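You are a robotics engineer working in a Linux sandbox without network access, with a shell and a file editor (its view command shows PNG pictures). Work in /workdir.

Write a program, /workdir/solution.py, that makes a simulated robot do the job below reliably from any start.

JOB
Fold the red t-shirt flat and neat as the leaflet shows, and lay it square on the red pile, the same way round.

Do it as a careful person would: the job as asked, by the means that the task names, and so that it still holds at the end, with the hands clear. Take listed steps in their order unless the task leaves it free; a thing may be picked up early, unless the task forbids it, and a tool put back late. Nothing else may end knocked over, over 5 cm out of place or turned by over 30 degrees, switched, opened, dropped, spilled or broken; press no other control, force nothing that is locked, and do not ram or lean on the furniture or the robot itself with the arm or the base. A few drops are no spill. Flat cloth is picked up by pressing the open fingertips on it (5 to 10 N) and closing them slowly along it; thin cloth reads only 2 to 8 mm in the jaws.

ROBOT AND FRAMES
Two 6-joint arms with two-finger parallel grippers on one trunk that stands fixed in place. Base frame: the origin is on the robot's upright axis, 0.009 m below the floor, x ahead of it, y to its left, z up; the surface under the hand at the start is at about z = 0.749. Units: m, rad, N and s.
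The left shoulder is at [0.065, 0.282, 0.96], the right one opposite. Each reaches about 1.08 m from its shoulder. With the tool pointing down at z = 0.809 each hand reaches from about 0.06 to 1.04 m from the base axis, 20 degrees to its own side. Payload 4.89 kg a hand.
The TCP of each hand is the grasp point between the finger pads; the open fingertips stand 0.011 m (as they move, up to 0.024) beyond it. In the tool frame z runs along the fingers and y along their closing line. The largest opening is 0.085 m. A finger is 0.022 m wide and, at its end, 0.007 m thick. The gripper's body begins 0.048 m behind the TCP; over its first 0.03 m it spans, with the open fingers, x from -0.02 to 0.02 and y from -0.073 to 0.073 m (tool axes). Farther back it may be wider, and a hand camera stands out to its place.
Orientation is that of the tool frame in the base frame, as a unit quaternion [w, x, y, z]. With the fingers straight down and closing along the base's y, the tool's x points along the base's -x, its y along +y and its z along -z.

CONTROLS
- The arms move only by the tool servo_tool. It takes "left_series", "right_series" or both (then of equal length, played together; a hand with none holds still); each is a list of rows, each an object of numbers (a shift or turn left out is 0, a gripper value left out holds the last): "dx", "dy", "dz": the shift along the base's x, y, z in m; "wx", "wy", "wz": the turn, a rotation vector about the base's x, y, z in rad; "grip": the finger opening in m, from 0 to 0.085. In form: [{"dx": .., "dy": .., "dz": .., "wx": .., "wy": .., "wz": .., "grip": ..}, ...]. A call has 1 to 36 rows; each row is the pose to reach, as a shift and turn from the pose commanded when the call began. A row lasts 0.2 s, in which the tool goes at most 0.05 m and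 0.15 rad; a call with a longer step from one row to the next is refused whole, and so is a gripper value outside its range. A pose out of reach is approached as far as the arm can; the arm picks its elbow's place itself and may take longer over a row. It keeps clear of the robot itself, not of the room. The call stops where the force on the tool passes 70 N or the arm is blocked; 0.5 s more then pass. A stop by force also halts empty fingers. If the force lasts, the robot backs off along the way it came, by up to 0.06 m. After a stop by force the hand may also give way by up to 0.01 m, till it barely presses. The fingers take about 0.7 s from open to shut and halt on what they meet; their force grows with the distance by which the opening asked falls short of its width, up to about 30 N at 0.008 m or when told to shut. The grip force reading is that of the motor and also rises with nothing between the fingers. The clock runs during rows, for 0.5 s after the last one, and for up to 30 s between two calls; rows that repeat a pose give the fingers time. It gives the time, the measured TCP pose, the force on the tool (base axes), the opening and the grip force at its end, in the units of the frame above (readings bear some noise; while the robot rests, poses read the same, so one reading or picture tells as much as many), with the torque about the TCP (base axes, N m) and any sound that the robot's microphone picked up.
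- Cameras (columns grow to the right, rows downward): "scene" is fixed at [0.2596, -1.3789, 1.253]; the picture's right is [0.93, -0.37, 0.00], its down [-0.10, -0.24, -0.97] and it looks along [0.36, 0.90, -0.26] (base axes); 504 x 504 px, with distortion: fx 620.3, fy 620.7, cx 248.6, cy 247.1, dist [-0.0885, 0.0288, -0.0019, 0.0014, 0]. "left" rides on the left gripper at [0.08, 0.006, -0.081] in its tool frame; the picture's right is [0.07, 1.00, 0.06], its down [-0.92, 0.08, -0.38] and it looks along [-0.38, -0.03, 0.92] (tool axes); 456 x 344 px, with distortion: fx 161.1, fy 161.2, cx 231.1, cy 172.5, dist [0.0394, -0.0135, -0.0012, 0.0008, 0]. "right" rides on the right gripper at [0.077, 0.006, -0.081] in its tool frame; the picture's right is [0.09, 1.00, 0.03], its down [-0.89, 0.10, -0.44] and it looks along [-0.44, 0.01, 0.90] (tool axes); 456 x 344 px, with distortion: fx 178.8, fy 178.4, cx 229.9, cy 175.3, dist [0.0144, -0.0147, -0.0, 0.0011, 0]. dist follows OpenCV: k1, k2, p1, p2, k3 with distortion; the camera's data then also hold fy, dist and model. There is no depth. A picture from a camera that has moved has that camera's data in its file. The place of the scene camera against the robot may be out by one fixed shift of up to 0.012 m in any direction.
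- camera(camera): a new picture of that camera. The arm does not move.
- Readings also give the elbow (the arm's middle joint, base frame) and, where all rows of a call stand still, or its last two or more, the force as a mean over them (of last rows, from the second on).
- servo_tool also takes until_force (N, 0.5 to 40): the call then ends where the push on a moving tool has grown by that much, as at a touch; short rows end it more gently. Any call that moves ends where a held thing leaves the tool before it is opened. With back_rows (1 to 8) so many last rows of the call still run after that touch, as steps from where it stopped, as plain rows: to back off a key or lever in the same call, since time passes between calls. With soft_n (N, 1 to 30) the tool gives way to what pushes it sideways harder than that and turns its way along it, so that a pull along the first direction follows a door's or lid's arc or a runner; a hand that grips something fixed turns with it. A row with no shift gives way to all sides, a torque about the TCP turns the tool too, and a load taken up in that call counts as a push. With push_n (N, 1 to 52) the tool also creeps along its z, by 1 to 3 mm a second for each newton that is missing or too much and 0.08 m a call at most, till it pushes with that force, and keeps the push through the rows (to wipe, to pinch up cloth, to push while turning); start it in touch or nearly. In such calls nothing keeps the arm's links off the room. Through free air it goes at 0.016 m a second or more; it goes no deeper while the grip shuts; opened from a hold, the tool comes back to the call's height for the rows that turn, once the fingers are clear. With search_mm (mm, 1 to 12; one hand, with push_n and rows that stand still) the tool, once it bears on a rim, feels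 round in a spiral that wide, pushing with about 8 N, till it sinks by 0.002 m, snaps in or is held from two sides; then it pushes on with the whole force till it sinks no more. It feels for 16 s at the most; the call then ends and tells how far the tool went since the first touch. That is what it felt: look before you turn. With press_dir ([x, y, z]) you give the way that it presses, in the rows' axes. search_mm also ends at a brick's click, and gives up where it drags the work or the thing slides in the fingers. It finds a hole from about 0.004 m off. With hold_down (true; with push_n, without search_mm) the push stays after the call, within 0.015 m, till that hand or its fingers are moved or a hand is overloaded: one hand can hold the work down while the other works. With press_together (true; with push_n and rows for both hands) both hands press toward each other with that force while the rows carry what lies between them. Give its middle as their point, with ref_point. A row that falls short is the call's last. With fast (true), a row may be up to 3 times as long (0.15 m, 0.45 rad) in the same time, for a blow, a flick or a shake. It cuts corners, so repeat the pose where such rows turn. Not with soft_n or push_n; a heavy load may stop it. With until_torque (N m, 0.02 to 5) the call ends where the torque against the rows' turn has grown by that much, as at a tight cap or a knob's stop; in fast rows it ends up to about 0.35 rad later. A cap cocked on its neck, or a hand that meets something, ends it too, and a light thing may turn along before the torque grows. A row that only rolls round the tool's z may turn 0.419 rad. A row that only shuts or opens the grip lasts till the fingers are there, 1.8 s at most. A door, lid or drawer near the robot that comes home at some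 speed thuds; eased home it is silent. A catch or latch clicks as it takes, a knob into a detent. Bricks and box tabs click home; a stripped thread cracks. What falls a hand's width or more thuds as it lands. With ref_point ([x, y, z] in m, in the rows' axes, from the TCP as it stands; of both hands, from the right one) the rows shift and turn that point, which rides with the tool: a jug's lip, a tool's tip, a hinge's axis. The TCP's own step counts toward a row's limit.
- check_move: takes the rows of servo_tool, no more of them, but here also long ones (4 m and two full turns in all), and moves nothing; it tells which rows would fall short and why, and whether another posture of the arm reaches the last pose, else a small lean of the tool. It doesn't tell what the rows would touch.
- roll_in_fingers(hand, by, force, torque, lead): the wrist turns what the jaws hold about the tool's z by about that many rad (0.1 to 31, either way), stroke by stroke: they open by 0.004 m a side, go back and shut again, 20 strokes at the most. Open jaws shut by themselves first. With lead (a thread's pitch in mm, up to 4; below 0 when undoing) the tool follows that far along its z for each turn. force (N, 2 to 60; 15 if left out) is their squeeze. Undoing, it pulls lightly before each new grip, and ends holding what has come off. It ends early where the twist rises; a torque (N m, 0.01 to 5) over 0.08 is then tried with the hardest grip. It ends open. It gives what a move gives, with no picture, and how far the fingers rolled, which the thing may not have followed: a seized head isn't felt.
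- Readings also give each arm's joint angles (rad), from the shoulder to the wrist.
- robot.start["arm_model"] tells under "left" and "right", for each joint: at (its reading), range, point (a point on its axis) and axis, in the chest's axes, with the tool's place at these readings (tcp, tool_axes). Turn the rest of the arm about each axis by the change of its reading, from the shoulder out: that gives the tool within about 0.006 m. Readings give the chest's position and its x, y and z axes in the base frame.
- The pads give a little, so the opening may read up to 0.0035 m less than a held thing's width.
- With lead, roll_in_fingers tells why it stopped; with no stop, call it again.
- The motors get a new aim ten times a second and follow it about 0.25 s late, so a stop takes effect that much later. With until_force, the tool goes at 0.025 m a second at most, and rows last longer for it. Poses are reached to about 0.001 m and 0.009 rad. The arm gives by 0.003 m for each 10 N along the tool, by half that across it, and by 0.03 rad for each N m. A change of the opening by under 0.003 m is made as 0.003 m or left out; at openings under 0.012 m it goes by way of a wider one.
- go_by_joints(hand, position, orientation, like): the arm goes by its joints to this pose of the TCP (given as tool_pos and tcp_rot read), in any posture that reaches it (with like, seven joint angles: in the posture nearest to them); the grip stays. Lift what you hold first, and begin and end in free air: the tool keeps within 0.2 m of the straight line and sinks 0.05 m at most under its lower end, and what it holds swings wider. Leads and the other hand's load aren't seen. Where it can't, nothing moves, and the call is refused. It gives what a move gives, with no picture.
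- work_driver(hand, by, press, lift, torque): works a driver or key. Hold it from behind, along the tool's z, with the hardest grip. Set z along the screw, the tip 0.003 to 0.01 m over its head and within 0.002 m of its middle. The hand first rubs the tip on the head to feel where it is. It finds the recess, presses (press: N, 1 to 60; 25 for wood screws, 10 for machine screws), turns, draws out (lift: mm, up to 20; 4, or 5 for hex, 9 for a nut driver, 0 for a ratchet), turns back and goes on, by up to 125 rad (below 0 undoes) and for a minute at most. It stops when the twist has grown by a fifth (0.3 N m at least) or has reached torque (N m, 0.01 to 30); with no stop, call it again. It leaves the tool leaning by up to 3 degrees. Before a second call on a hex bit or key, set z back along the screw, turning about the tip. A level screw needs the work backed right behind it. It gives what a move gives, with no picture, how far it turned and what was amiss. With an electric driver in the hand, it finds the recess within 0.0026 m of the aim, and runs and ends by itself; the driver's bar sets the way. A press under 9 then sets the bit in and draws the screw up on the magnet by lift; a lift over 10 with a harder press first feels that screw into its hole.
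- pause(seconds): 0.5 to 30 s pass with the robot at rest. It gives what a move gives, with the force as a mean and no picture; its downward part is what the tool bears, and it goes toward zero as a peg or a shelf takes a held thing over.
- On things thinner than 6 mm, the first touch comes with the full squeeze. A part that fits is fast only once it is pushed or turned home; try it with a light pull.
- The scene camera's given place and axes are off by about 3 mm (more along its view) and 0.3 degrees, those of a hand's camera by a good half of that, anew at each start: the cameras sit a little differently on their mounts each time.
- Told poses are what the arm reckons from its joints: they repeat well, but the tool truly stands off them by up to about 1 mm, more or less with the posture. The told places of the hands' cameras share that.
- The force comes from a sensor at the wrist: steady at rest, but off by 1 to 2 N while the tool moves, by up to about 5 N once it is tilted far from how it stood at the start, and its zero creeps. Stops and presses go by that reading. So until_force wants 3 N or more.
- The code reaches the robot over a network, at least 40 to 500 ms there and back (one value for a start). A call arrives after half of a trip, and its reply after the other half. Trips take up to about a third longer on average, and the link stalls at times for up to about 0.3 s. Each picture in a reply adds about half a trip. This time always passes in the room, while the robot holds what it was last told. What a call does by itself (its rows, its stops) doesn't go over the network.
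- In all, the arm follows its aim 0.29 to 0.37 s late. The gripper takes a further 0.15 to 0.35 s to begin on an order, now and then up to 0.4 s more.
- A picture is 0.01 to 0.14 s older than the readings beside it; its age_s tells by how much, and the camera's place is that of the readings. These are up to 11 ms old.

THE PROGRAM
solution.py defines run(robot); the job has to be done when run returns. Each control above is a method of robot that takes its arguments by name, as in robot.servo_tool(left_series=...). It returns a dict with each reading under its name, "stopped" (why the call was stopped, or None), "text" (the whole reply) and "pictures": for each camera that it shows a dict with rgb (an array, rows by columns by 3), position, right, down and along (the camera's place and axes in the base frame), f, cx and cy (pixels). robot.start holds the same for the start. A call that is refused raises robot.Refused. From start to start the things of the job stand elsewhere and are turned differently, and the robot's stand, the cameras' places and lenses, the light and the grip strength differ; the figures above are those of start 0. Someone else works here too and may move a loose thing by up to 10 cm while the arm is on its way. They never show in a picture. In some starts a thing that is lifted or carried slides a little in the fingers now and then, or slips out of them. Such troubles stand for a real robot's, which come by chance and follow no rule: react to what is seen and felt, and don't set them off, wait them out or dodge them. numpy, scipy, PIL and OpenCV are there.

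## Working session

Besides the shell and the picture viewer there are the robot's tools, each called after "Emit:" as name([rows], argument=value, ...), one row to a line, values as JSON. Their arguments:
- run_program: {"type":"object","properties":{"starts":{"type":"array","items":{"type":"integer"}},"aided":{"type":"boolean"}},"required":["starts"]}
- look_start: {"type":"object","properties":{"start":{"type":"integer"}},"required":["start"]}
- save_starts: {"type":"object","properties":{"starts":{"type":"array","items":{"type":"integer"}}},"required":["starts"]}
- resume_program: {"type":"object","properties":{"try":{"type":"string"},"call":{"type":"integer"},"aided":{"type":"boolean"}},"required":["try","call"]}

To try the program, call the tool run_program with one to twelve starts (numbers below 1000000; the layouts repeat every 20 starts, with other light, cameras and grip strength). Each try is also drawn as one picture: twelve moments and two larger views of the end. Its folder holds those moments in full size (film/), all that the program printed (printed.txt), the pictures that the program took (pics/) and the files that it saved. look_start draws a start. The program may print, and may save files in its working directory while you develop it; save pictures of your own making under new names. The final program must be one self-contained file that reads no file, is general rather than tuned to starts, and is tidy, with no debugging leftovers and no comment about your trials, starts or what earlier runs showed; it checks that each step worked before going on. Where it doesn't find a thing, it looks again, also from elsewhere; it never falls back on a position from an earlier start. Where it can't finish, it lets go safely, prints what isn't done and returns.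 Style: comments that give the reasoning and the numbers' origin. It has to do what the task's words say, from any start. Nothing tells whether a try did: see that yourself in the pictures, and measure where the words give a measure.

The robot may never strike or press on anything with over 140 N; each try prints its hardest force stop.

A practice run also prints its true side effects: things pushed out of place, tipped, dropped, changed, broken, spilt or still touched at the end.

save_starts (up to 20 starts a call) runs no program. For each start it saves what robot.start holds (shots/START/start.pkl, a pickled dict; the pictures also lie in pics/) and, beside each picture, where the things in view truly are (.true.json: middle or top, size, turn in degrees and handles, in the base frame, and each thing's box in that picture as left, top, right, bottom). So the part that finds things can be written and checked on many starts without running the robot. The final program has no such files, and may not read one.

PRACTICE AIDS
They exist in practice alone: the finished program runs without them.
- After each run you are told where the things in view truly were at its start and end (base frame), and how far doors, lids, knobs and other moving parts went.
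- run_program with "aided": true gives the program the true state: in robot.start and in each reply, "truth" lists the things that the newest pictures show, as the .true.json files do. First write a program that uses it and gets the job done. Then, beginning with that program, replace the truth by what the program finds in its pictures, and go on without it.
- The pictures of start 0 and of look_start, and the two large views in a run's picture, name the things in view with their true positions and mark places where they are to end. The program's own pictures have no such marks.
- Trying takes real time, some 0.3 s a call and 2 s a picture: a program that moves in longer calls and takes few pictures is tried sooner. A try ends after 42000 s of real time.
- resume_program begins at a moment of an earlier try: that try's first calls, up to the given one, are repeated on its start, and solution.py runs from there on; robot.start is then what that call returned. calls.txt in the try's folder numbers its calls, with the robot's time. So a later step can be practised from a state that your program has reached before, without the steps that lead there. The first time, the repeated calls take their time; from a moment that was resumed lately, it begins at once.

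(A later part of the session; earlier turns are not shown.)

```bash
cd /workdir && sed -n 300,590p src/c_arms.py; cat src/e_scout.py
```

```text
        best = (np.inf, None)
        for order in orders or itertools.permutations(HANDS, len(tracks)):
            ways = [self.ways(*each, **options) for each in zip(order, tracks, itertools.cycle(np.atleast_2d(turns)))]
            for pair in sorted(itertools.product(*ways), key=lambda pair: sum(way[0] for way in pair))[:12]:
                if sum(way[0] for way in pair) >= best[0] or best[1] and max(way[0] for way in pair) > IMPOSSIBLE:
                    break
                cost, poses = self.together(order, [way[2:] for way in pair])
                cost += sum(way[1] for way in pair)
                if cost < best[0]:
                    best = (cost, dict(zip(order, poses)))
        return best

    def demand(self, tracks, **options):
        cost, plan = self.plan(tracks, **options)
        if cost > IMPOSSIBLE:
            raise Setback('the arms cannot reach for the next step')
        return plan

    def best(self, options, tracks_of, tries=25, **settings):
        """Of options given as (rough cost, further cost, option), the cheapest that can be planned:
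        its whole cost, the plan and the option."""
        best = (IMPOSSIBLE, None, None)
        for count, (rough, further, option) in enumerate(sorted(options, key=lambda o: o[0] + o[1])):
            if rough + further >= best[0] or count > tries * (1 if best[1] else 20):
                break
            cost, plan = self.plan(tracks_of(option), **settings)
            if cost + further < best[0]:
                best = (cost + further, plan, option)
        return best

    def gap(self, order, poses):
        """The least clearance of these hands in poses (hand, ..., 6), from all that limits them."""
        shapes = [self.arms[hand].shape(part) for hand, part in zip(order, poses)]
        gaps = [np.minimum.reduce([self.room.gap(balls), spare, -4 * over]) for balls, over, spare in shapes]
        return np.minimum.reduce(gaps + [gap_between(shapes[0][0], other[0]) for other in shapes[1:]])

    def together(self, order, ways):
        """Stage by stage, the leans that keep the arms apart, on the way too, and change least."""
        total, chosen = 0, []
        extra = np.zeros((len(ways), 1, 2))
        stages = len(ways[0][0])
        for stage in range(stages):
            poses, balls, costs = (np.array([way[k][stage] for way in ways]) for k in range(3))
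            leans = poses[..., 4:] - poses[:, :1, 4:]
            costs += 0.5 * ((leans - extra) ** 2).sum(-1)
            for thorough in (False, True):
                if thorough:
                    joint = costs[0] if len(ways) == 1 else (
                        costs[0][:, None] + costs[1] + tightness(gap_between(balls[0][:, None], balls[1])))
                    picks = np.array(np.unravel_index(np.argsort(joint, axis=None)[:40], joint.shape))
                else:
                    picks = costs.argmin(1, keepdims=True)
                ends = np.take_along_axis(poses, picks[..., None], 1)[:, :, None]
                before = chosen[-1][:, None, None] if chosen else ends
                passed = before + (ends - before) * np.linspace(0.2, 1, 5)[:, None]
                if chosen and stage == stages - 1:
                    away = [self.arms[hand].drawn_in(withdrawn(end[:, 0]), 0.01) for hand, end in zip(order, ends)]
                    passed = np.concatenate([passed, away], 2)
                gap = self.gap(order, passed).min(-1)
                cost = np.take_along_axis(costs, picks, 1).sum(0) + tightness(gap)
                if gap[0] > 0.035 or costs.min(1).max() > IMPOSSIBLE:
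                    break
            total += cost.min()
            extra = np.take_along_axis(leans, picks[:, cost.argmin(), None, None], 1)
            chosen.append(ends[:, cost.argmin(), 0])
            if total > IMPOSSIBLE:
                break
        return total, np.swapaxes(chosen, 0, 1)


# ---------------------------------------------------------------- moving and looking

ROW_SHIFT, ROW_TURN, CALL_ROWS = 0.044, 0.14, 36      # just inside servo_tool's limits
WIDE_OPEN = 0.085
HOVER = 0.13                                          # clears the heap and shows the camera the cloth below
PRESS_N = 7                                           # the task asks for 5 to 10 N on cloth


class Hands:
    """The robot's controls in terms of poses."""

    def __init__(self, robot, room):
        self.robot, self.room = robot, room
        self.arms = {hand: Arm(hand, robot.start) for hand in HANDS}
        self.pose = {}
        self.stalls = 0            # moves that were held up since the hands last came through
        self.chance = np.random.default_rng(0)
        self.note(robot.start)
        # A picture is clear from its top edge to the fingertips, 30 degrees ahead of the tool's
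        # axis. This is how far ahead of that axis the middle of the clear part lies.
        self.squint = {}
        for hand in HANDS:
            camera = robot.start['pictures'][hand]
            pitch = np.arcsin(-rotation_of(self.pose[hand])[:, 0] @ camera['along'])
            self.squint[hand] = (np.radians(30) + pitch - np.arctan2(camera['cy'], camera['f'])) / 2

    def note(self, reply):
        self.reply = reply
        for hand in HANDS:
            rotation = Rotation.from_quat(np.roll(reply[hand + '_tcp_rot'], -1)).as_matrix()
            # Of the yaws a whole turn apart, only one lies within the last joint's range.
            pose = pose_from(np.array(reply[hand + '_tool_pos']), rotation)
            poses = pose + np.outer((0, 1, -1), (0, 0, 0, 2 * np.pi, 0, 0))
            self.pose[hand] = poses[self.arms[hand].shape(poses)[2].argmax()]

    def settle(self):
        """Fresh readings, after the half second that the fingers take for their last millimetres."""
        self.note(self.robot.pause(seconds=0.5))

    def width(self, hand):
        return self.reply[hand + '_width']

    def force(self, hand):
        return np.array(self.reply[hand + '_ft_force'])

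    def home(self, hand):
        """Where a hand waits: as far out to its own side as the room allows."""
        arm = self.arms[hand]
        poses = np.array([np.r_[arm.base + [0.42, aside * arm.side, 0.17], 0, 0, 0]
                          for aside in np.arange(0.03 if self.room.pile else -WRIST_INSET, -0.26, -0.02)])
        return poses[np.minimum(self.room.gap(arm.shape(poses)[0]), 0.04).argmax()]

    def blend(self, tracks, pace=ROW_SHIFT):
        """Poses row by row from where the hands are through the stages of their tracks."""
        stops = np.array([np.vstack([self.pose[hand], track]) for hand, track in tracks.items()])
        paces = np.broadcast_to(pace, stops.shape[1] - 1)
        rows = []
        for k, step in enumerate(paces):
            leg = stops[:, k + 1] - stops[:, k]
            turn = np.hypot(leg[:, 3], np.linalg.norm(leg[:, 4:], axis=1)).max() * 1.15
            count = int(np.ceil(max(np.linalg.norm(leg[:, :3], axis=1).max() / step,
                                    turn / (ROW_TURN * max(1, step / ROW_SHIFT)), 1)))
            rows += [stops[:, k] + leg * (n + 1) / count for n in range(count)]
        return dict(zip(tracks, np.swapaxes(rows, 0, 1)))

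    def play(self, rows, grip=None, **options):
        """Run rows of poses; `grip` is one opening or one for each row. True if a touch ended it."""
        count = len(next(iter(rows.values())))
        for first in range(0, count, CALL_ROWS):
            part = slice(first, first + CALL_ROWS)
            series = {}
            for hand, poses in rows.items():
                poses = np.vstack([self.pose[hand], poses[part]])
                rotation = rotation_of(poses)
                tcp = poses[:, :3] - TCP_TO_TIP * rotation[:, :, 2]
                steps = np.c_[tcp[1:] - tcp[0], Rotation.from_matrix(rotation[1:] @ rotation[0].T).as_rotvec()]
                if grip is not None:
                    steps = np.c_[steps, np.broadcast_to(grip, count)[part]]
                series[hand + '_series'] = [dict(zip(('dx', 'dy', 'dz', 'wx', 'wy', 'wz', 'grip'), step))
                                            for step in steps.tolist()]
            try:
                self.note(self.robot.servo_tool(**series, **options))
                trouble = self.reply['stopped']
            except self.robot.Refused as refusal:
                trouble = f'a move was refused: {refusal}'
            if trouble and 'as much as was asked' in trouble:
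                return True
            short = max(np.linalg.norm(self.pose[hand][:3] - poses[part][-1][:3]) for hand, poses in rows.items())
            if trouble or short > 0.015 and 'push_n' not in options:
                self.stalls += 1
                raise Setback(trouble or f'a hand fell short by {short:.3f} m')
        return False

    def eased(self, rows):
        """The rows, cut finer where one arm follows close upon the other. The robot keeps each
        arm off where the other truly is, and that lags its aim by nearly two rows."""
        count = len(next(iter(rows.values())))
        poses = {hand: np.vstack([self.pose[hand], rows.get(hand, [self.pose[hand]] * count)]) for hand in HANDS}
        left, right = (self.arms[hand].shape(poses[hand])[0] for hand in HANDS)
        late = np.maximum(np.arange(count) - 1, 0)
        gap = np.minimum(gap_between(left[1:], right[late]), gap_between(left[late], right[1:]))
        closing = gap < np.minimum(gap_between(left[1:], right[1:]) - 0.01, 0.015)
        parts = np.where(ndimage.binary_dilation(closing, iterations=2), 4, 1)
        times = np.cumsum(np.repeat(1 / parts, parts))
        return {hand: interp1d(range(count + 1), poses[hand], axis=0)(times) for hand in rows}

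    def follow(self, tracks, pace=ROW_SHIFT, grip=None, **options):
        if np.max(pace) > ROW_SHIFT:
            options['fast'] = True
        return self.play(self.eased(self.blend(tracks, pace)), grip, **options)

    def clearance(self, rows):
        """The gap in each row of poses, for the arms against each other and the things."""
        shapes = [self.arms[hand].shape(rows.get(hand, self.pose[hand])) for hand in HANDS]
        left, right = (np.minimum(self.room.gap(balls), spare + 0.02) for balls, _, spare in shapes)
        return np.minimum(gap_between(shapes[0][0], shapes[1][0]), np.minimum(left, right))

    def within_reach(self, rows):
        return {hand: self.arms[hand].drawn_in(poses) for hand, poses in rows.items()}

    def plain_ways(self, hand, goal):
        """A hand's ways to a goal: up to one of two heights, across early, late, evenly or by its home, and down."""
        for height in (HOVER, 0.34):
            leave, arrive = (raised(pose, max(0, self.room.z + height - pose[2])) for pose in (self.pose[hand], goal))
            for middle in ((leave + arrive) / 2, arrive, leave, self.home(hand)):
                yield self.pose[hand], leave, middle, arrive, goal

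    def way_to(self, goals):
        """Tracks to both hands' goals. The best of the plain ways is bent at random for as long as
        it is tight, and the more the oftener the arms have just been held up."""
        ways = np.array(list(itertools.product(*(self.plain_ways(hand, goals[hand]) for hand in HANDS))))
        wanted = 0.03 + 0.015 * min(self.stalls, 3)
        shares = (1 - np.cos(np.linspace(0, np.pi, 15)))[:, None] / 2
        for attempt in range(30):
            legs = np.diff(ways, axis=2)
            passed = ways[:, :, :-1, None] + legs[:, :, :, None] * shares
            gaps = self.clearance(self.within_reach(dict(zip(HANDS, passed.swapaxes(0, 1))))).clip(max=wanted)
            length = np.maximum(np.linalg.norm(legs[..., :3], axis=-1), np.linalg.norm(legs[..., 3:], axis=-1) / 3)
            best = np.argmax(gaps.min((1, 2)) + gaps.mean((1, 2)) - 0.005 * length.max(1).sum(1))
            way, gaps = ways[best], gaps[best].ravel()
            if gaps.min() > min(gaps[0], gaps[-1], 0.02) - 0.001 and attempt >= 5 * self.stalls:
                break
            ways = np.repeat([way], 48, 0)
            bends = self.chance.normal(size=(47, 2, 3, 6)) * (self.chance.random((47, 2, 3, 1)) < 0.4)
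            ways[1:, :, 1:4] += bends * [0.03, 0.03, 0.03, 0.15, 0.15, 0.15]
            ways[:, :, 1:4, 2] = ways[:, :, 1:4, 2].clip(self.room.z + HOVER)
        if gaps.min() < min(gaps[0], 0) - 0.01:
            raise Setback('no clear way for the hands')
        return dict(zip(HANDS, way[:, 1:]))

    def go(self, goals, grip=None, then=None):
        """Bring empty hands to poses through free air. A hand with no goal makes way, also for
        the tracks `then` that are to follow."""
        goals = dict(goals)
        for hand in HANDS:
            if hand not in goals:
                other, = goals
                ahead = self.blend({other: np.vstack([goals[other], *(then or {}).values()])})[other]
                crowded = gap_between(self.arms[other].shape(ahead)[0], self.arms[hand].shape(self.pose[hand])[0])
                goals[hand] = self.home(hand) if crowded.min() < 0.08 else self.pose[hand]
        self.follow(self.within_reach(self.blend(self.way_to(goals), 0.04)), grip=grip)
        self.stalls = 0

    def picture(self, hand):
        """A picture from a hand's camera, with a mask of what the robot itself hides in it."""
        picture = dict(self.robot.camera(camera=hand)['pictures'][hand])
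        rows, cols = picture['rgb'].shape[:2]
        pixels = np.stack(np.meshgrid(np.arange(1.5, cols, 4), np.arange(1.5, rows, 4)), -1)
        lens = np.array([[picture['f'], 0, picture['cx']],
                         [0, picture.get('fy', picture['f']), picture['cy']], [0, 0, 1]])
        flat = cv2.undistortPoints(pixels.reshape(-1, 1, 2), lens, np.array(picture.get('dist', (0,) * 5), float))[:, 0]
        rays = np.c_[flat, np.ones(len(flat))] @ np.array([picture['right'], picture['down'], picture['along']])
        rays /= np.linalg.norm(rays, axis=1, keepdims=True)
        # Its own fingers hide all beyond the line from the lens over the fingertips' edge.
        rotation = rotation_of(self.pose[hand])
        to_edge = (self.pose[hand][:3] - picture['position']) @ rotation + [0.015, 0, 0.002]
        in_tool = rays @ rotation
        hidden = in_tool[:, 0] * to_edge[2] < in_tool[:, 2] * to_edge[0]
        for other in HANDS:
            balls = self.arms[other].shape(self.pose[other])[0] - picture['position']
            for ball, radius in list(zip(balls, BALLS + 0.025))[:9 if other == hand else None]:
                hidden |= rays @ ball > np.sqrt(max(ball @ ball - radius ** 2, 0))
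        picture['hidden'] = cv2.resize(hidden.reshape(pixels.shape[:2]).astype(np.uint8), (cols, rows),
                                       interpolation=cv2.INTER_NEAREST)
        return picture

    def viewpoint(self, hand, target, height, over=None):
        """A pose from which a hand's camera sees the target from as nearly above `over` as the
        arm allows, and its cost."""
        arm = self.arms[hand]
        over = target if over is None else over
        out = unit(over - arm.base[:2])
        back, turn, tilt, higher = lattice(np.arange(-0.06, 0.7, 0.03), np.radians([0, 25, -25, 50, -50]),
                                           np.radians([0, 7]), [0, 0.08, 0.16]).reshape(-1, 4).T
        lens = np.c_[over - back[:, None] * out, self.room.z + height + higher]
        yaw = angle_of(out) + turn
        aim = target - lens[:, :2]
        slope = np.maximum(np.linalg.norm(aim, axis=1), 1e-6)
        lean = aim * (np.arctan2(slope, height + higher) / slope)[:, None]
        lean += (heading(yaw) * (tilt - self.squint[hand])).T
        poses = np.c_[lens, yaw, lean]
        poses[:, :3] += rotation_of(poses) @ [-0.078, 0, 0.105]
        balls, too_far, spare = arm.shape(poses)
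        cost = (0.1 * tightness(np.minimum.reduce([self.room.gap(balls), spare, -4 * too_far]))
                + np.abs(back) + 0.02 * np.abs(turn) + 0.3 * tilt + 0.6 * higher)
        return cost.min(), poses[cost.argmin()]

    def look(self, target, height, over=None, hands=HANDS):
        """A picture of a place on the table, taken by the hand that has the better view."""
        views = {hand: self.viewpoint(hand, target, height, over) for hand in hands}
        goals = {hand: self.home(hand) for hand in HANDS}
        hand = min(views, key=lambda hand: views[hand][0] + 0.05 * np.linalg.norm((views[hand][1] - goals[hand])[:3]))
        goals[hand] = views[hand][1]
        self.go(goals)
        return self.picture(hand)



# ---------------------------------------------------------------- finding the things

PINCH_OPENING = 0.044
CLOTH_HEIGHT = 0.004           # the level of a flat shirt's rim: two layers


class Scout:
    """Looks and feels, and keeps the room's description up to date."""

    def __init__(self, hands, planner):
        self.hands, self.planner, self.room = hands, planner, hands.room
        self.shirt_at = self.pile_print = self.doubted = None

    def locate(self, pictures, overview):
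        """Note where the table, the leaflet, the heap and the pile are. False if one is missing."""
        room = self.room
        shirts = find_shirts(pictures, room.z)
        if len(shirts) < 2:
            return False
        table = find_table([*pictures, overview], room.z, shirts[0])
        leaflet = find_leaflet([*pictures, overview], room.z, table)
        shirts = find_shirts(pictures, room.z, table)
        if len(shirts) < 2 or not leaflet:
            return False
        room.table, room.leaflet = table, leaflet
        self.shirt_at, room.pile = shirts[0], Frame(shirts[1], table.angle, (0.28, 0.28))
        return True

    def survey(self):
        """Look around from above the leaflet's height till all is found, then feel the heights."""
        hands, room = self.hands, self.room
        pictures = []
        for ahead, aside in ((0.5, 0.22), (0.68, 0.25), (0.95, 0.3), (0.6, 0.6), (1.0, 0.0)):
            hands.go({hand: hands.viewpoint(hand, np.array([ahead, aside * SIDE[hand] - 0.1]), 0.65,
                                            np.array([0.65, 0.3 * SIDE[hand] - 0.05]))[1] for hand in HANDS}, WIDE_OPEN)
            pictures += [hands.picture(hand) for hand in HANDS]
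            if len(pictures) > 4:
                overview = hands.robot.camera(camera='scene')['pictures']['scene']
                if self.locate(pictures, overview):
                    break
        else:
            raise GiveUp('the shirt, the pile and the leaflet were not all found')
        spots = room.spots(0.08)
        apart = np.linalg.norm(spots - self.shirt_at, axis=1)
        room.z = self.feel(spots[apart > 0.3], apart[apart > 0.3], room.z)
        self.locate(pictures, overview)
        room.pile_height = self.feel_pile()
        self.measure_pile()

    def feel(self, spots, dislike, rough_z):
        """The height of the surface, by a touch at the handiest of some spots."""
        tracks = np.array([[[pose_at(spot, rough_z + 0.03, (0, 1))]] for spot in spots])
        cost, plan = self.planner.plan(tracks[np.argmin(self.planner.rough_cost(tracks) + dislike)])
        if cost > IMPOSSIBLE:
            raise GiveUp('the table or the pile is out of reach')
        (hand, (pose,)), = plan.items()
        self.hands.go({hand: pose}, PINCH_OPENING)
        touched = self.hands.follow({hand: [raised(pose, -0.065)]}, 0.002, until_force=4)
        # A leaning finger touches with the corner of its 22 mm wide tip.
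        lean = np.linalg.norm(pose[4:])
        z = self.hands.pose[hand][2] + tip_rise(PINCH_OPENING) - 0.011 * np.sin(lean)
        self.hands.follow({hand: [raised(pose, 0.06)]})
        if not touched:
            raise Setback('no surface was felt where one was seen')
        return z

    def feel_pile(self):
        room = self.room
        return self.feel(room.pile.world([(0, 0), (-0.04, 0)]), [0, 0.1], room.z + room.pile_height) - room.z

    def sight_pile(self, shirt=None):
        """The pile's footprint and print. A shirt that was sighted is left out: close by, the two would merge."""
        room = self.room
        for height, back in ((0.48, 0), (0.6, 0.05), (0.7, 0.15)):
            picture = self.hands.look(room.pile.centre, height, room.pile.centre - back * room.table.axes[0])
            if shirt:
                picture = greyed(picture, shirt.rim, room.z + CLOTH_HEIGHT)
            found = find_pile(picture, room.z + room.pile_height - 0.005, room.pile.centre)
            if found:
                return found
        raise Setback('the pile was not recognised')

    def measure_pile(self, shirt=None):
        self.room.pile, self.pile_print = self.sight_pile(shirt)

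    def silhouette(self):
        """The rim of the pile and of what lies on it, in the pile's frame. Each half is seen from
        straight above its side, so that a flap that hangs down there shows as well."""
        room, pile = self.room, self.room.pile
        grid = Grid(pile.centre, 0.28, 0.002)
        halves = []
        for side in (1, -1):
            picture = self.hands.look(pile.world((0.02, side * pile.size[1] / 2)), 0.42)
            seen, _, _ = cloth_from_above(grid, [picture], room.z + room.pile_height - FOLDED_HEIGHT / 2,
                                          room.table.outside(grid.xy) < -0.005)
            if not seen.any():
                raise Setback('the pile is no longer where it was seen')
            rim = pile.local(grid.outline(ndimage.binary_opening(seen, iterations=2)))
            halves.append(rim[side * rim[:, 1] > 0])
        return np.vstack(halves)

    def pile_has_moved(self, pictures):
        """Whether half of the pile's pizza print is missing from its place, as after a shift of 3 cm."""
        room = self.room
        grid = Grid(room.pile.centre, 0.3, 0.004)
        within = room.table.outside(grid.xy) < -0.06
        _, count, printed = cloth_from_above(grid, pictures, room.z + room.pile_height, within)
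        return grid.read((count > 0) & ~printed[0], self.pile_print).mean() > 0.5

    def shirt_in(self, pictures):
        """The shirt in these pictures or None, and places at its rim that they do not show."""
        room = self.room
        grid = Grid(self.shirt_at, 0.6, 0.002)
        within = (room.table.outside(grid.xy) < 0.03) & (room.leaflet.outside(grid.xy) > 0)
        common, count, printed = cloth_from_above(grid, pictures, room.z + CLOTH_HEIGHT, within)
        common = ndimage.binary_opening(common & (room.pile.outside(grid.xy) > 0.012), iterations=2)
        found = blobs(ndimage.binary_fill_holes(common), 0.012 / grid.cell ** 2)
        if not found:
            return None, []
        mask = max(found, key=np.sum)
        return Sight(grid, mask, printed), grid.xy[ndimage.binary_dilation(mask, iterations=4) & (count == 0)]

    def sight_shirt(self):
        """The whole shirt, from above and from either side, so that only its footprint counts;
        or None if it is not on the table."""
        hands, table = self.hands, self.room.table
        for target in (self.shirt_at, *table.world([(-0.1, 0.3), (-0.1, 0), (0.15, 0.2)])):
            self.shirt_at = target
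            pictures = [hands.look(target, 0.62)]
            sight, unseen = self.shirt_in(pictures)
            if sight:
                break
        else:
            return None
        self.shirt_at = sight.centre
        radius = np.linalg.norm(sight.rim - sight.centre, axis=1).max()
        for hand in HANDS:
            over = sight.centre + [0, SIDE[hand] * min(radius + 0.03, 0.2)]
            pictures.append(hands.look(sight.centre, min(0.2 + 1.2 * radius, 0.55), over, [hand]))
        if self.pile_has_moved(pictures):
            with contextlib.suppress(Setback):      # the shirt may have fallen across it
                self.measure_pile()
        for _ in range(4):
            sight, unseen = self.shirt_in(pictures)
            if not sight:
                break
            if not len(unseen):
                self.shirt_at = sight.centre
                return sight
            pictures.append(hands.look(unseen[len(unseen) // 2], 0.55))
        raise Setback('the shirt could not be seen whole')

    def check_unmoved(self, sight, poses):
        """A last look by hands that hover over these poses. High folds or the print can mislead so
        close a view, so it is left out when a new sighting has just proved it wrong."""
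        if self.doubted and np.abs(sight.depth(self.doubted.rim)).mean() < 0.002:
            return
        if not all(self.still_there(sight, hand, pose[:2]) for hand, pose in poses.items()):
            self.doubted = sight
            raise Setback('the shirt is no longer where it was seen')

    def still_there(self, sight, hand, spot):
        """Whether the hand's camera shows the cloth around a spot as it was sighted."""
        grid = Grid(spot, 0.3, 0.002)
        colours, shown = grid.draw(self.hands.picture(hand), self.room.z + CLOTH_HEIGHT)
        depth = sight.grid.read(sight.depths, grid.xy)
        bare = shown & (depth < 0) & (self.room.free(grid.xy) > 0)
        if bare.sum() < 1000:
            return True        # the other hand is in the way, and its own camera will tell
        seen = cloth(balanced(colours, bare))
        far = np.linalg.norm(grid.xy - spot, axis=-1)
        inside, beside = (seen[part][np.argsort(far[part])[:400]]
                          for part in (shown & (depth > 0.005), bare & (np.abs(depth + 0.011) < 0.005)))
        # High folds hide some of the table beside the rim, so that test is the milder one.
        return inside.sum() >= 0.9 * inside.size and beside.sum() <= 0.8 * beside.size
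```

```bash
cd /workdir && cat ed.py && cat off.py && cat t21.py | head -60 && cat mockall.sh && cat src/dev.py src/x2.py
```

```text
def sub(f,a,b,n=1):
    f='/workdir/src/'+f+'.py'; s=open(f).read(); assert a in s,(f,a); assert n==0 or s.count(a)==n,(f,a,s.count(a)); open(f,'w').write(s.replace(a,b))
def between(f,a,b,new):
    f='/workdir/src/'+f+'.py'; s=open(f).read(); i=s.index(a); j=s.index(b,i+1) if b else len(s); open(f,'w').write(s[:i]+new+s[j:])
"""offline Job on saved pictures"""
import os,sys,pickle,glob
sys.path.insert(0,'/workdir'); import tools
exec(''.join(open(f'/workdir/src/{n}.py').read() for n in ('a_head','b_vision','c_arms','d_shirt','e_scout','f_moves','g_job')))
np.set_printoptions(precision=3,suppress=True,linewidth=200); log=print
L=lambda f:pickle.load(open(f,'rb'))
class R0: start=L('/workdir/shots/2/start.pkl'); Refused=KeyError
def job_of(run,st):
    job=Job(R0); d=f'/workdir/runs/{run}_start{st}'; r=job.room
    R=L(d+'/room.pkl') if os.path.exists(d+'/room.pkl') else L('/workdir/rooms.pkl')[int(st)]
    r.z=R['z']; r.table=Frame(*R['table'],TABLE_SIZE); r.leaflet=Frame(*R['leaflet'],LEAFLET_SIZE); r.pile=Frame(*R['pile'],(.23,.21)); r.pile_height=R.get('pile_height',.06); job.dir=d
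    return job
def sight_of(job,k):
    S=L(f'{job.dir}/pk/{k:03d}.sight'); job.scout.shirt_at=S[1].mean(0); job.truth=S[3]; job.pics=[]
    for n in range(k,0,-2):
        f=glob.glob(f'{job.dir}/pk/{n:03d}_*.pkl')
        if not f or len(job.pics)>=3 and not len(job.scout.shirt_in(job.pics)[1]): break
        job.pics.append(L(f[0]))
    return job.scout.shirt_in(job.pics)[0]
def all_sights(pattern):
    for f in sorted(glob.glob(pattern)):
        run,st=f.split('/')[1].split('_start'); job=job_of(run,st); k=int(os.path.basename(f)[:3]); yield f'{run}/{st}:{k}',job,sight_of(job,k)
def job_room(i):
    job=Job(R0); R=L('/workdir/rooms.pkl')[i]; r=job.room; r.z=R['z']; r.table=Frame(*R['table'],TABLE_SIZE); r.leaflet=Frame(*R['leaflet'],LEAFLET_SIZE); r.pile=Frame(*R['pile'],(.226,.206)); r.pile_height=.06; job.heap=R['heap']; return job
def pose_of(run,st,n):
    """tool pose from a saved camera record"""
    import json
    f=glob.glob(f'/workdir/runs/{run}_start{st}/pk/{n:03d}_*.pkl')[0]; p=L(f); h='left' if 'left' in f else 'right'
    S=L(f'/workdir/shots/{st}/start.pkl') if os.path.exists(f'/workdir/shots/{st}') else R0.start
    ax=lambda p:np.array([p['right'],p['down'],p['along']]).T; Rt=Rotation.from_quat(np.roll(S[h+'_tcp_rot'],-1)).as_matrix(); D=ax(p)@ax(S['pictures'][h]).T
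    pose=pose_from(np.array(p['position'])-D@(np.array(S['pictures'][h]['position'])-S[h+'_tool_pos']),Rotation.from_matrix(D@Rt).as_matrix()); return h,pose
def pairs(job,P,n=4):
    a,b=(job.hands.arms[h].shape(P[h])[0] for h in HANDS); d=np.linalg.norm(a[:,None]-b,axis=-1); g=d-NEAREST
    return [(int(i),int(j),round(float(g[i,j]),3),round(float(d[i,j]),3)) for i,j in zip(*np.unravel_index(np.argsort(g,axis=None)[:n],g.shape))]
def at_tcp(pose,tcp): return np.r_[np.array(tcp)+TCP_TO_TIP*rotation_of(pose)[:,2],pose[3:]]
def stuck_poses(run,st):
    import json
    d=f'/workdir/runs/{run}_start{st}/pics/'; S=L(f'/workdir/shots/{st}/start.pkl') if os.path.exists(f'/workdir/shots/{st}') else R0.start; out=[]
    for f in sorted(glob.glob(d+'*_scene.json')):
        n=int(os.path.basename(f)[:3]); P={}
        for h,k in zip(HANDS,(n-2,n-1)):
            g=d+f'{k:03d}_{h}.json'
            if not os.path.exists(g): break
            p=json.load(open(g)); p=p.get('camera_data',p)
            ax=lambda p:np.array([p['right'],p['down'],p['along']]).T; Rt=Rotation.from_quat(np.roll(S[h+'_tcp_rot'],-1)).as_matrix(); D=ax(p)@ax(S['pictures'][h]).T
            P[h]=pose_from(np.array(p['position'])-D@(np.array(S['pictures'][h]['position'])-S[h+'_tool_pos']),Rotation.from_matrix(D@Rt).as_matrix())
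        else: out.append(P)
    return out
from off import *
S=L('S.pkl'); K=list(S)
for i,k in enumerate(K):
    v=S[k]
    if 'hem' in v and v['fill']>.985 and v['length']<.41 and len(v['letters'])<150 and len(v['pizza'])<700:
        n=S[K[i+1]]; print(k,round(v['length'],3),len(v['pizza']),'->',K[i+1],round(n['area'],3),n.get('front'),len(n['pizza']))
export OMP_NUM_THREADS=1 OPENBLAS_NUM_THREADS=1; cd /workdir
echo "$@" | xargs -n1 -P2 sh -c 'timeout 500 python3 mock.py $0 > mk/$0.out 2>&1'
for i in "$@"; do tail -3 mk/$i.out | cut -c1-200; echo '   ' $(grep '>>' mk/m_start$i/log.txt | cut -d' ' -f2 | cut -c1-9) $(grep -m1 '^fit' mk/m_start$i/log.txt|cut -c18-); grep -h 'Trying\|Not done' mk/m_start$i/log.txt | sort | uniq -c | head -3|cut -c1-150; done

# ---------------- development only
import os, time, pickle, builtins
_LOG = open('log.txt', 'w')
def log(*a):
    with np.printoptions(precision=3, suppress=True, linewidth=200):
        builtins.print(*a, file=_LOG, flush=True)
try: START = int(os.getcwd().split('start')[-1].split('_')[0])
except ValueError: START = 0
class Spy:
    def __init__(s, robot):
        s.r = robot; s.start = robot.start; s.Refused = robot.Refused; s.n = 0; s.t0 = time.time(); s.truth = None; s.all = []; s.t = 0
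    def camera(s, camera):
        r = s.r.camera(camera=camera); s.n += 1
        s.all = r.get('truth', [])
        for t in s.all:
            if t['name'] == 'red t-shirt' and t != s.truth:
                new = s.truth is None or t['own_corners'] != s.truth['own_corners']
                s.truth = t
                if new: log(f'#{s.n}   truth', t['own_corners'], t['neck'], t['top_z'], t['lies_open'])
        return r
    def servo_tool(s, **k):
        import sys
        f = sys._getframe(1); names = []
        while f and len(names) < 2:
            if f.f_code.co_name not in ('play', 'follow'): names.append(f.f_code.co_name)
            f = f.f_back
        r = s.r.servo_tool(**k); s.n += 1
        if names[0] != 'go' or r['stopped']:
            log(f"#{s.n} [{time.time()-s.t0:.0f} t={r['time']} +{r['time']-s.t:.1f}] {names[0]}", *[f"{h[0]}:{np.round(r[h+'_tool_pos'],3).tolist()} F{r[h+'_ft_force']} w{r[h+'_width']} g{r[h+'_finger_force']}".replace(', ', ' ') for h in HANDS if h+'_series' in k], (r['stopped'] or '')[11:75])
        s.t = r['time']
        return r
    def __getattr__(s, name):
        s.n += 1
        return getattr(s.r, name)
_pic = Hands.picture
def _picture(self, hand):
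    p = _pic(self, hand)
    os.makedirs('pk', exist_ok=True); pickle.dump(p, open(f'pk/{self.robot.n:03d}_{hand}.pkl', 'wb'))
    return p
Hands.picture = _picture
def mvs(job, centre, z, name, hand='right'):
    h = job.hands; pics = []
    for d in ((0, 0), (0.1, 0.02), (0.02, 0.11), (-0.11, 0.03), (-0.02, -0.11)):
        pics.append(h.look(centre - [0.03, 0], z - job.room.z + 0.26, centre + d, [hand]))
    pickle.dump((pics, centre, z, h.robot.all), open(name + '.mvs', 'wb'))

def _trace(name):
    cls = next(c for c in (Slider, Spreader, Folder, Stacker, Job) if name in vars(c)); f = getattr(cls, name)
    def g(self, *a, **k):
        log(f'>> {name} cpu={time.process_time():.0f}')
        r = f(self, *a, **k)
        if name == 'bring_within_reach' and r: log('slide', a[1].centre, np.degrees(a[1].angle).round(), r.centre, np.degrees(r.angle).round())
        return r
    setattr(cls, name, g)
for _n in ('shake_out','hang_from_one_hand','fetch','lay_by_hem','bring_within_reach','fold_side','fold_hem','put_on_pile','put_down','trail','take_off_pile','push_home'): _trace(_n)
_fit = Sight.fit
def _f(self, outline, *a):
    frame, misfit = _fit(self, outline, *a); log('fit', np.ptp(outline, axis=0), round(misfit, 3), frame.centre, round(np.degrees(frame.angle), 1)); return frame, misfit
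Sight.fit = _f
_tp = Stacker.transfer_plan
def _t(self, sight):
    plan = _tp(self, sight); P = np.array(list(plan.values())); inw = P[::-1, :, :2] - P[:, :, :2]; inw /= np.linalg.norm(inw, axis=-1, keepdims=True)
    log('toe', round(self.planner.plan(self.transfer_tracks(self.shirt.frame, self.room.z, sight))[0], 1), np.degrees(dot(P[..., 4:], inw)).round().astype(int).tolist()); return plan
Stacker.transfer_plan = _t
_sight = Scout.sight_shirt
def _s(self):
    r = self.hands.robot
    s = _sight(self)
    if s: pickle.dump((self.room.z, s.rim, s.pizza, r.truth), open(f'pk/{r.n:03d}.sight', 'wb')); log('sight', r.n, s.centre, round(s.area, 4))
    self.count = getattr(self, 'count', 0) + 1
    if time.time() - r.t0 > LIMIT or self.count > 32: raise GiveUp('time')
    return s
Scout.sight_shirt = _s
def print(*a): log('PRINT', *a); builtins.print(str(a[-1])[-70:])
LIMIT = 9000
_pd = Job.put_down
def _p(self):
    self.fails = getattr(self, 'fails', 0) + 1
    for h in (*HANDS, 'scene'): self.hands.robot.camera(camera=h)
    if self.fails == 14: raise GiveUp('fails')
    return _pd(self)
Job.put_down = _p
_mp = Scout.measure_pile
def _m(self, *a):
    _mp(self, *a); r = self.room; f = lambda F: (F.centre, F.angle)
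    log('pile', self.hands.robot.n, r.pile.centre, round(np.degrees(r.pile.angle), 1), r.pile.size, round(r.pile_height, 4), [(t['centre'], t['yaw'] + 90) for t in self.hands.robot.all if t['name'].startswith('folded')])
    if not os.path.exists('room.pkl'): pickle.dump(dict(z=r.z, table=f(r.table), leaflet=f(r.leaflet), pile=f(r.pile), pile_height=r.pile_height, heap=(self.shirt_at, 0)), open('room.pkl', 'wb'))
Scout.measure_pile = _m
_rest = Job.rest
def _r(job):
    if job.room.pile_height > 0.075:
        job.hands.robot.camera(camera='scene')
        mvs(job, job.room.pile.centre, job.room.z + job.room.pile_height - FOLDED_HEIGHT, 'end')
    return _rest(job)
Job.rest = _r
_run = run
def run(robot): _run(Spy(robot))
```

```bash
cd /workdir && diff -r src src_bak9 | head -80; cat land.py; cat lg.sh
```

```text
diff -r src/c_arms.py src_bak9/c_arms.py
254c254
<         on_table = np.where(tracks[..., 2] < self.room.z + 0.035, -4 * self.room.table.outside(tracks), 1)[..., None]
---
>         on_table = np.where(tracks[..., 2] < self.room.z + 0.017, -4 * self.room.table.outside(tracks), 1)[..., None]
268c268
<     def ways(self, hand, tracks, turns=(0,), pressed=(0,), turning=turned, reluctance=3, held=False):
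---
>     def ways(self, hand, tracks, turns=(0,), pressed=(0,), turning=turned, held=False):
272,273c272
<             turn_cost = reluctance * turn ** 2
<             yield turn_cost + costs.min(-1).sum(-1), turn_cost, poses, balls, costs
---
>             yield 3 * turn ** 2 + costs.min(-1).sum(-1), 3 * turn ** 2, poses, balls, costs
diff -r src/f_moves.py src_bak9/f_moves.py
22,27d21
< def corner_bite(angle):
<     """The bite along a corner's middle line: a sharp corner needs more for the finger to stand on
<     cloth, while at a blunt one more would catch what lies behind it."""
<     return BITE * min(0.85 / np.sin(angle / 2), 1.2)
< 
< 
72c66
< def shake_tracks(z, frame, take, span, widest):
---
> def shake_tracks(take, frame, z, span):
76c70
<     return np.concatenate([narrow[:, :5], lay_tracks(frame, z, widest, FROM_SIDES), narrow[:, -1:]], 1)
---
>     return np.concatenate([narrow[:, :5], lay_tracks(frame, z, WIDEST_HOLD, FROM_SIDES), narrow[:, -1:]], 1)
107,110c101
<     """The same for a side fold. Turned far toward the collar, the pinch at the hem would take a pleat
<     in place of a free edge, and the flap would then not turn over."""
<     return dict(turns=[side * np.array([0, -0.2, -0.4, 0.4, 0.8]), (0, -0.4, -0.8, 0.4, 0.8)],
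<                 turning=skewed, reluctance=15)
---
>     return dict(turns=[side * np.linspace(-0.8, 1.6, 7), np.linspace(-0.8, 0.8, 7)], turning=skewed)
diff -r src/g_job.py src_bak9/g_job.py
111a112,115
>     def collar_hangs(self, frame):
>         """Whether the collar is too far over the table's rim for the hem to be laid on it."""
>         return self.room.table.outside(frame.world((TOP, 0))) > 0.03
> 
225,226c229,230
<             on_chest = (np.linalg.norm(sight.pizza - sight.rim[k], axis=1) < 0.058).sum() > 20
<             found.append((sight.rim[k] + corner_bite(angle) * inward, inward, 0.05 * angle + 0.1 * on_chest))
---
>             on_chest = (np.linalg.norm(sight.pizza - sight.rim[k], axis=1) < 0.045).sum() > 20
>             found.append((sight.rim[k] + 1.2 * BITE * inward, inward, 0.05 * angle + 0.1 * on_chest))
246,247c250,251
<     def shaking_places(self):
<         """Options for laying down a shirt that hangs from two tips: a frame, and how far the hands may part."""
---
>     def shaking_places(self, span):
>         """Options for laying down a shirt that hangs from two tips this far apart."""
250,254c254,255
<         # Where the table is too short for the widest hold, a slacker one still opens the heap.
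<         holds = WIDEST_HOLD * np.array([1, 0.8])
<         rough = np.transpose([planner.step_costs(frames, functools.partial(lay_tracks, span=hold), pressed=())
<                               for hold in holds])
<         frames, further, rough = (part[rough.min(1) < IMPOSSIBLE] for part in (frames, further, rough))
---
>         rough = planner.step_costs(frames, lambda frame, z: lay_tracks(frame, z, span), pressed=())
>         frames, further, rough = (part[rough < IMPOSSIBLE] for part in (frames, further, rough))
262,263c263
<         return [(rough[k, j], further[k] + 100 * (WIDEST_HOLD - hold), frame, hold)
<                 for (k, frame), (j, hold) in itertools.product(enumerate(frames), enumerate(holds))]
---
>         return list(zip(rough, further, frames))
268d267
<         places = self.shaking_places()
276,279c275,278
<             options = [(rough, further + 0.5 * abs(wrap(frame.angle + order * np.pi / 2 - line)),
<                         (frame, take[::order], min(span, hold), hold))
<                        for rough, further, frame, hold in places for order in (1, -1)]
<             _, plan, option = planner.best(options, lambda option: shake_tracks(z, *option), turns=ASKEW)
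---
>             options = [(rough, further + 0.5 * abs(wrap(frame.angle + order * np.pi / 2 - line)), (frame, order))
>                        for rough, further, frame in self.shaking_places(span) for order in (1, -1)]
>             _, plan, option = planner.best(options, lambda option: shake_tracks(take[::option[1]], option[0], z, span),
exec(open('/workdir/off.py').read())
for i in map(int,sys.argv[1:]):
    job=job_room(i); r=job.room; pl=job.scout.planner; print('room',i,'pile angle',round(np.degrees(r.pile.angle)))
    steps=[(functools.partial(side_tracks,side=s),side_skews(s)) for s in (1,-1)]+[(hem_tracks,{}),(lift_tracks,{})]
    for a in r.headings(15):
        try: P=job.spreader.folding_places([a])
        except Exception as e: continue
        c,plan,F=pl.best(P,lambda F:lay_tracks(F,r.z),pressed=())
        if not plan: continue
        lean=[round(np.degrees(t[-1,4:]@F.axes[0])) for t in plan.values()]
        sp=F.world([(BITE-TOP,s*(HALF_WIDTH-BITE)) for s in (1,-1)])
        take=min(pl.plan(take_tracks(UNMOVED,r.z,sp,w@F.axes))[0] for w in (FROM_HEM,FROM_SIDES))
        print(' ',round(np.degrees(a)),'cost',round(c,1),F.centre,'free',round(r.free(F.world(OUTLINE)).min(),3),'lean',lean,'steps',[round(min(pl.plan(s(F,r.z),**h)[0],99),1) for s,h in steps],'retake',round(min(take,99),1))
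#!/bin/bash
# compact log: lg.sh run start
grep -v '^still\| press \| feel \|truth' runs/$1_start$2/log.txt | sed -E 's/ F\[[^]]*\]//g; s/ g[0-9.]+//g; s/ t=[0-9.]+//' | cut -c1-${3:-170}
```

```bash
cd /workdir && cat t20.py; ./lg.sh 049 227 150 | grep -n 'PRINT\|>>' | head -70
```

```text
from off import *
S={}
for name,job,s in all_sights('runs/04[1289]_*/pk/*.sight'):
    if s is None: continue
    S[name]=dict(rim=s.rim,pizza=s.pizza,letters=s.letters,area=s.area)
    h=s.hem()
    if h is None: continue
    F=Frame(h.mean(0),angle_of(h[1]-h[0])+np.pi/2); w=np.linalg.norm(h[1]-h[0])
    g=lattice(np.linspace(.03,.14,12),np.linspace(-.13,.13,27)); fill=(s.depth(F.world(g.reshape(-1,2)))>0).mean()
    G=F.world(lattice(np.arange(.55,-.05,-.004),np.arange(.3,-.3,-.004))); p=min(job.pics,key=lambda p:-(s.grid.draw(p,job.room.z)[1]&s.mask).sum())
    im=s.grid.read(s.grid.draw(p,job.room.z+.004)[0],G).astype('u1').copy()
    S[name].update(hem=h,fill=fill,w=w,im=im,front=s.shows_front(F.axes[0]),length=F.local(s.rim)[:,0].max())
pickle.dump(S,open('S.pkl','wb'))
3:>> shake_out cpu=7
10:>> lay_by_hem cpu=14
21:>> shake_out cpu=67
22:>> fetch cpu=68
23:>> bring_within_reach cpu=68
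30:>> lay_by_hem cpu=75
40:>> fold_side cpu=92
49:>> fold_side cpu=94
58:>> fold_hem cpu=95
59:>> bring_within_reach cpu=95
68:>> fold_hem cpu=103
74:>> put_on_pile cpu=104
76:>> bring_within_reach cpu=105
81:>> put_on_pile cpu=181
83:>> bring_within_reach cpu=182
87:PRINT Trying again: a hand fell short by 0.015 m
88:>> put_down cpu=198
90:>> trail cpu=198
95:>> shake_out cpu=200
96:PRINT Trying again: the shirt is no longer where it was seen
97:>> put_down cpu=205
99:>> shake_out cpu=206
106:>> shake_out cpu=211
113:>> lay_by_hem cpu=217
114:PRINT Trying again: a hand fell short by 0.065 m
115:>> put_down cpu=235
117:>> lay_by_hem cpu=235
118:PRINT Trying again: a hand fell short by 0.055 m
119:>> put_down cpu=253
121:>> shake_out cpu=254
128:>> shake_out cpu=260
129:>> fetch cpu=261
130:>> bring_within_reach cpu=261
134:>> shake_out cpu=263
141:PRINT Not done: folding the shirt and laying it on the pile (time).
142:>> put_down cpu=270
```

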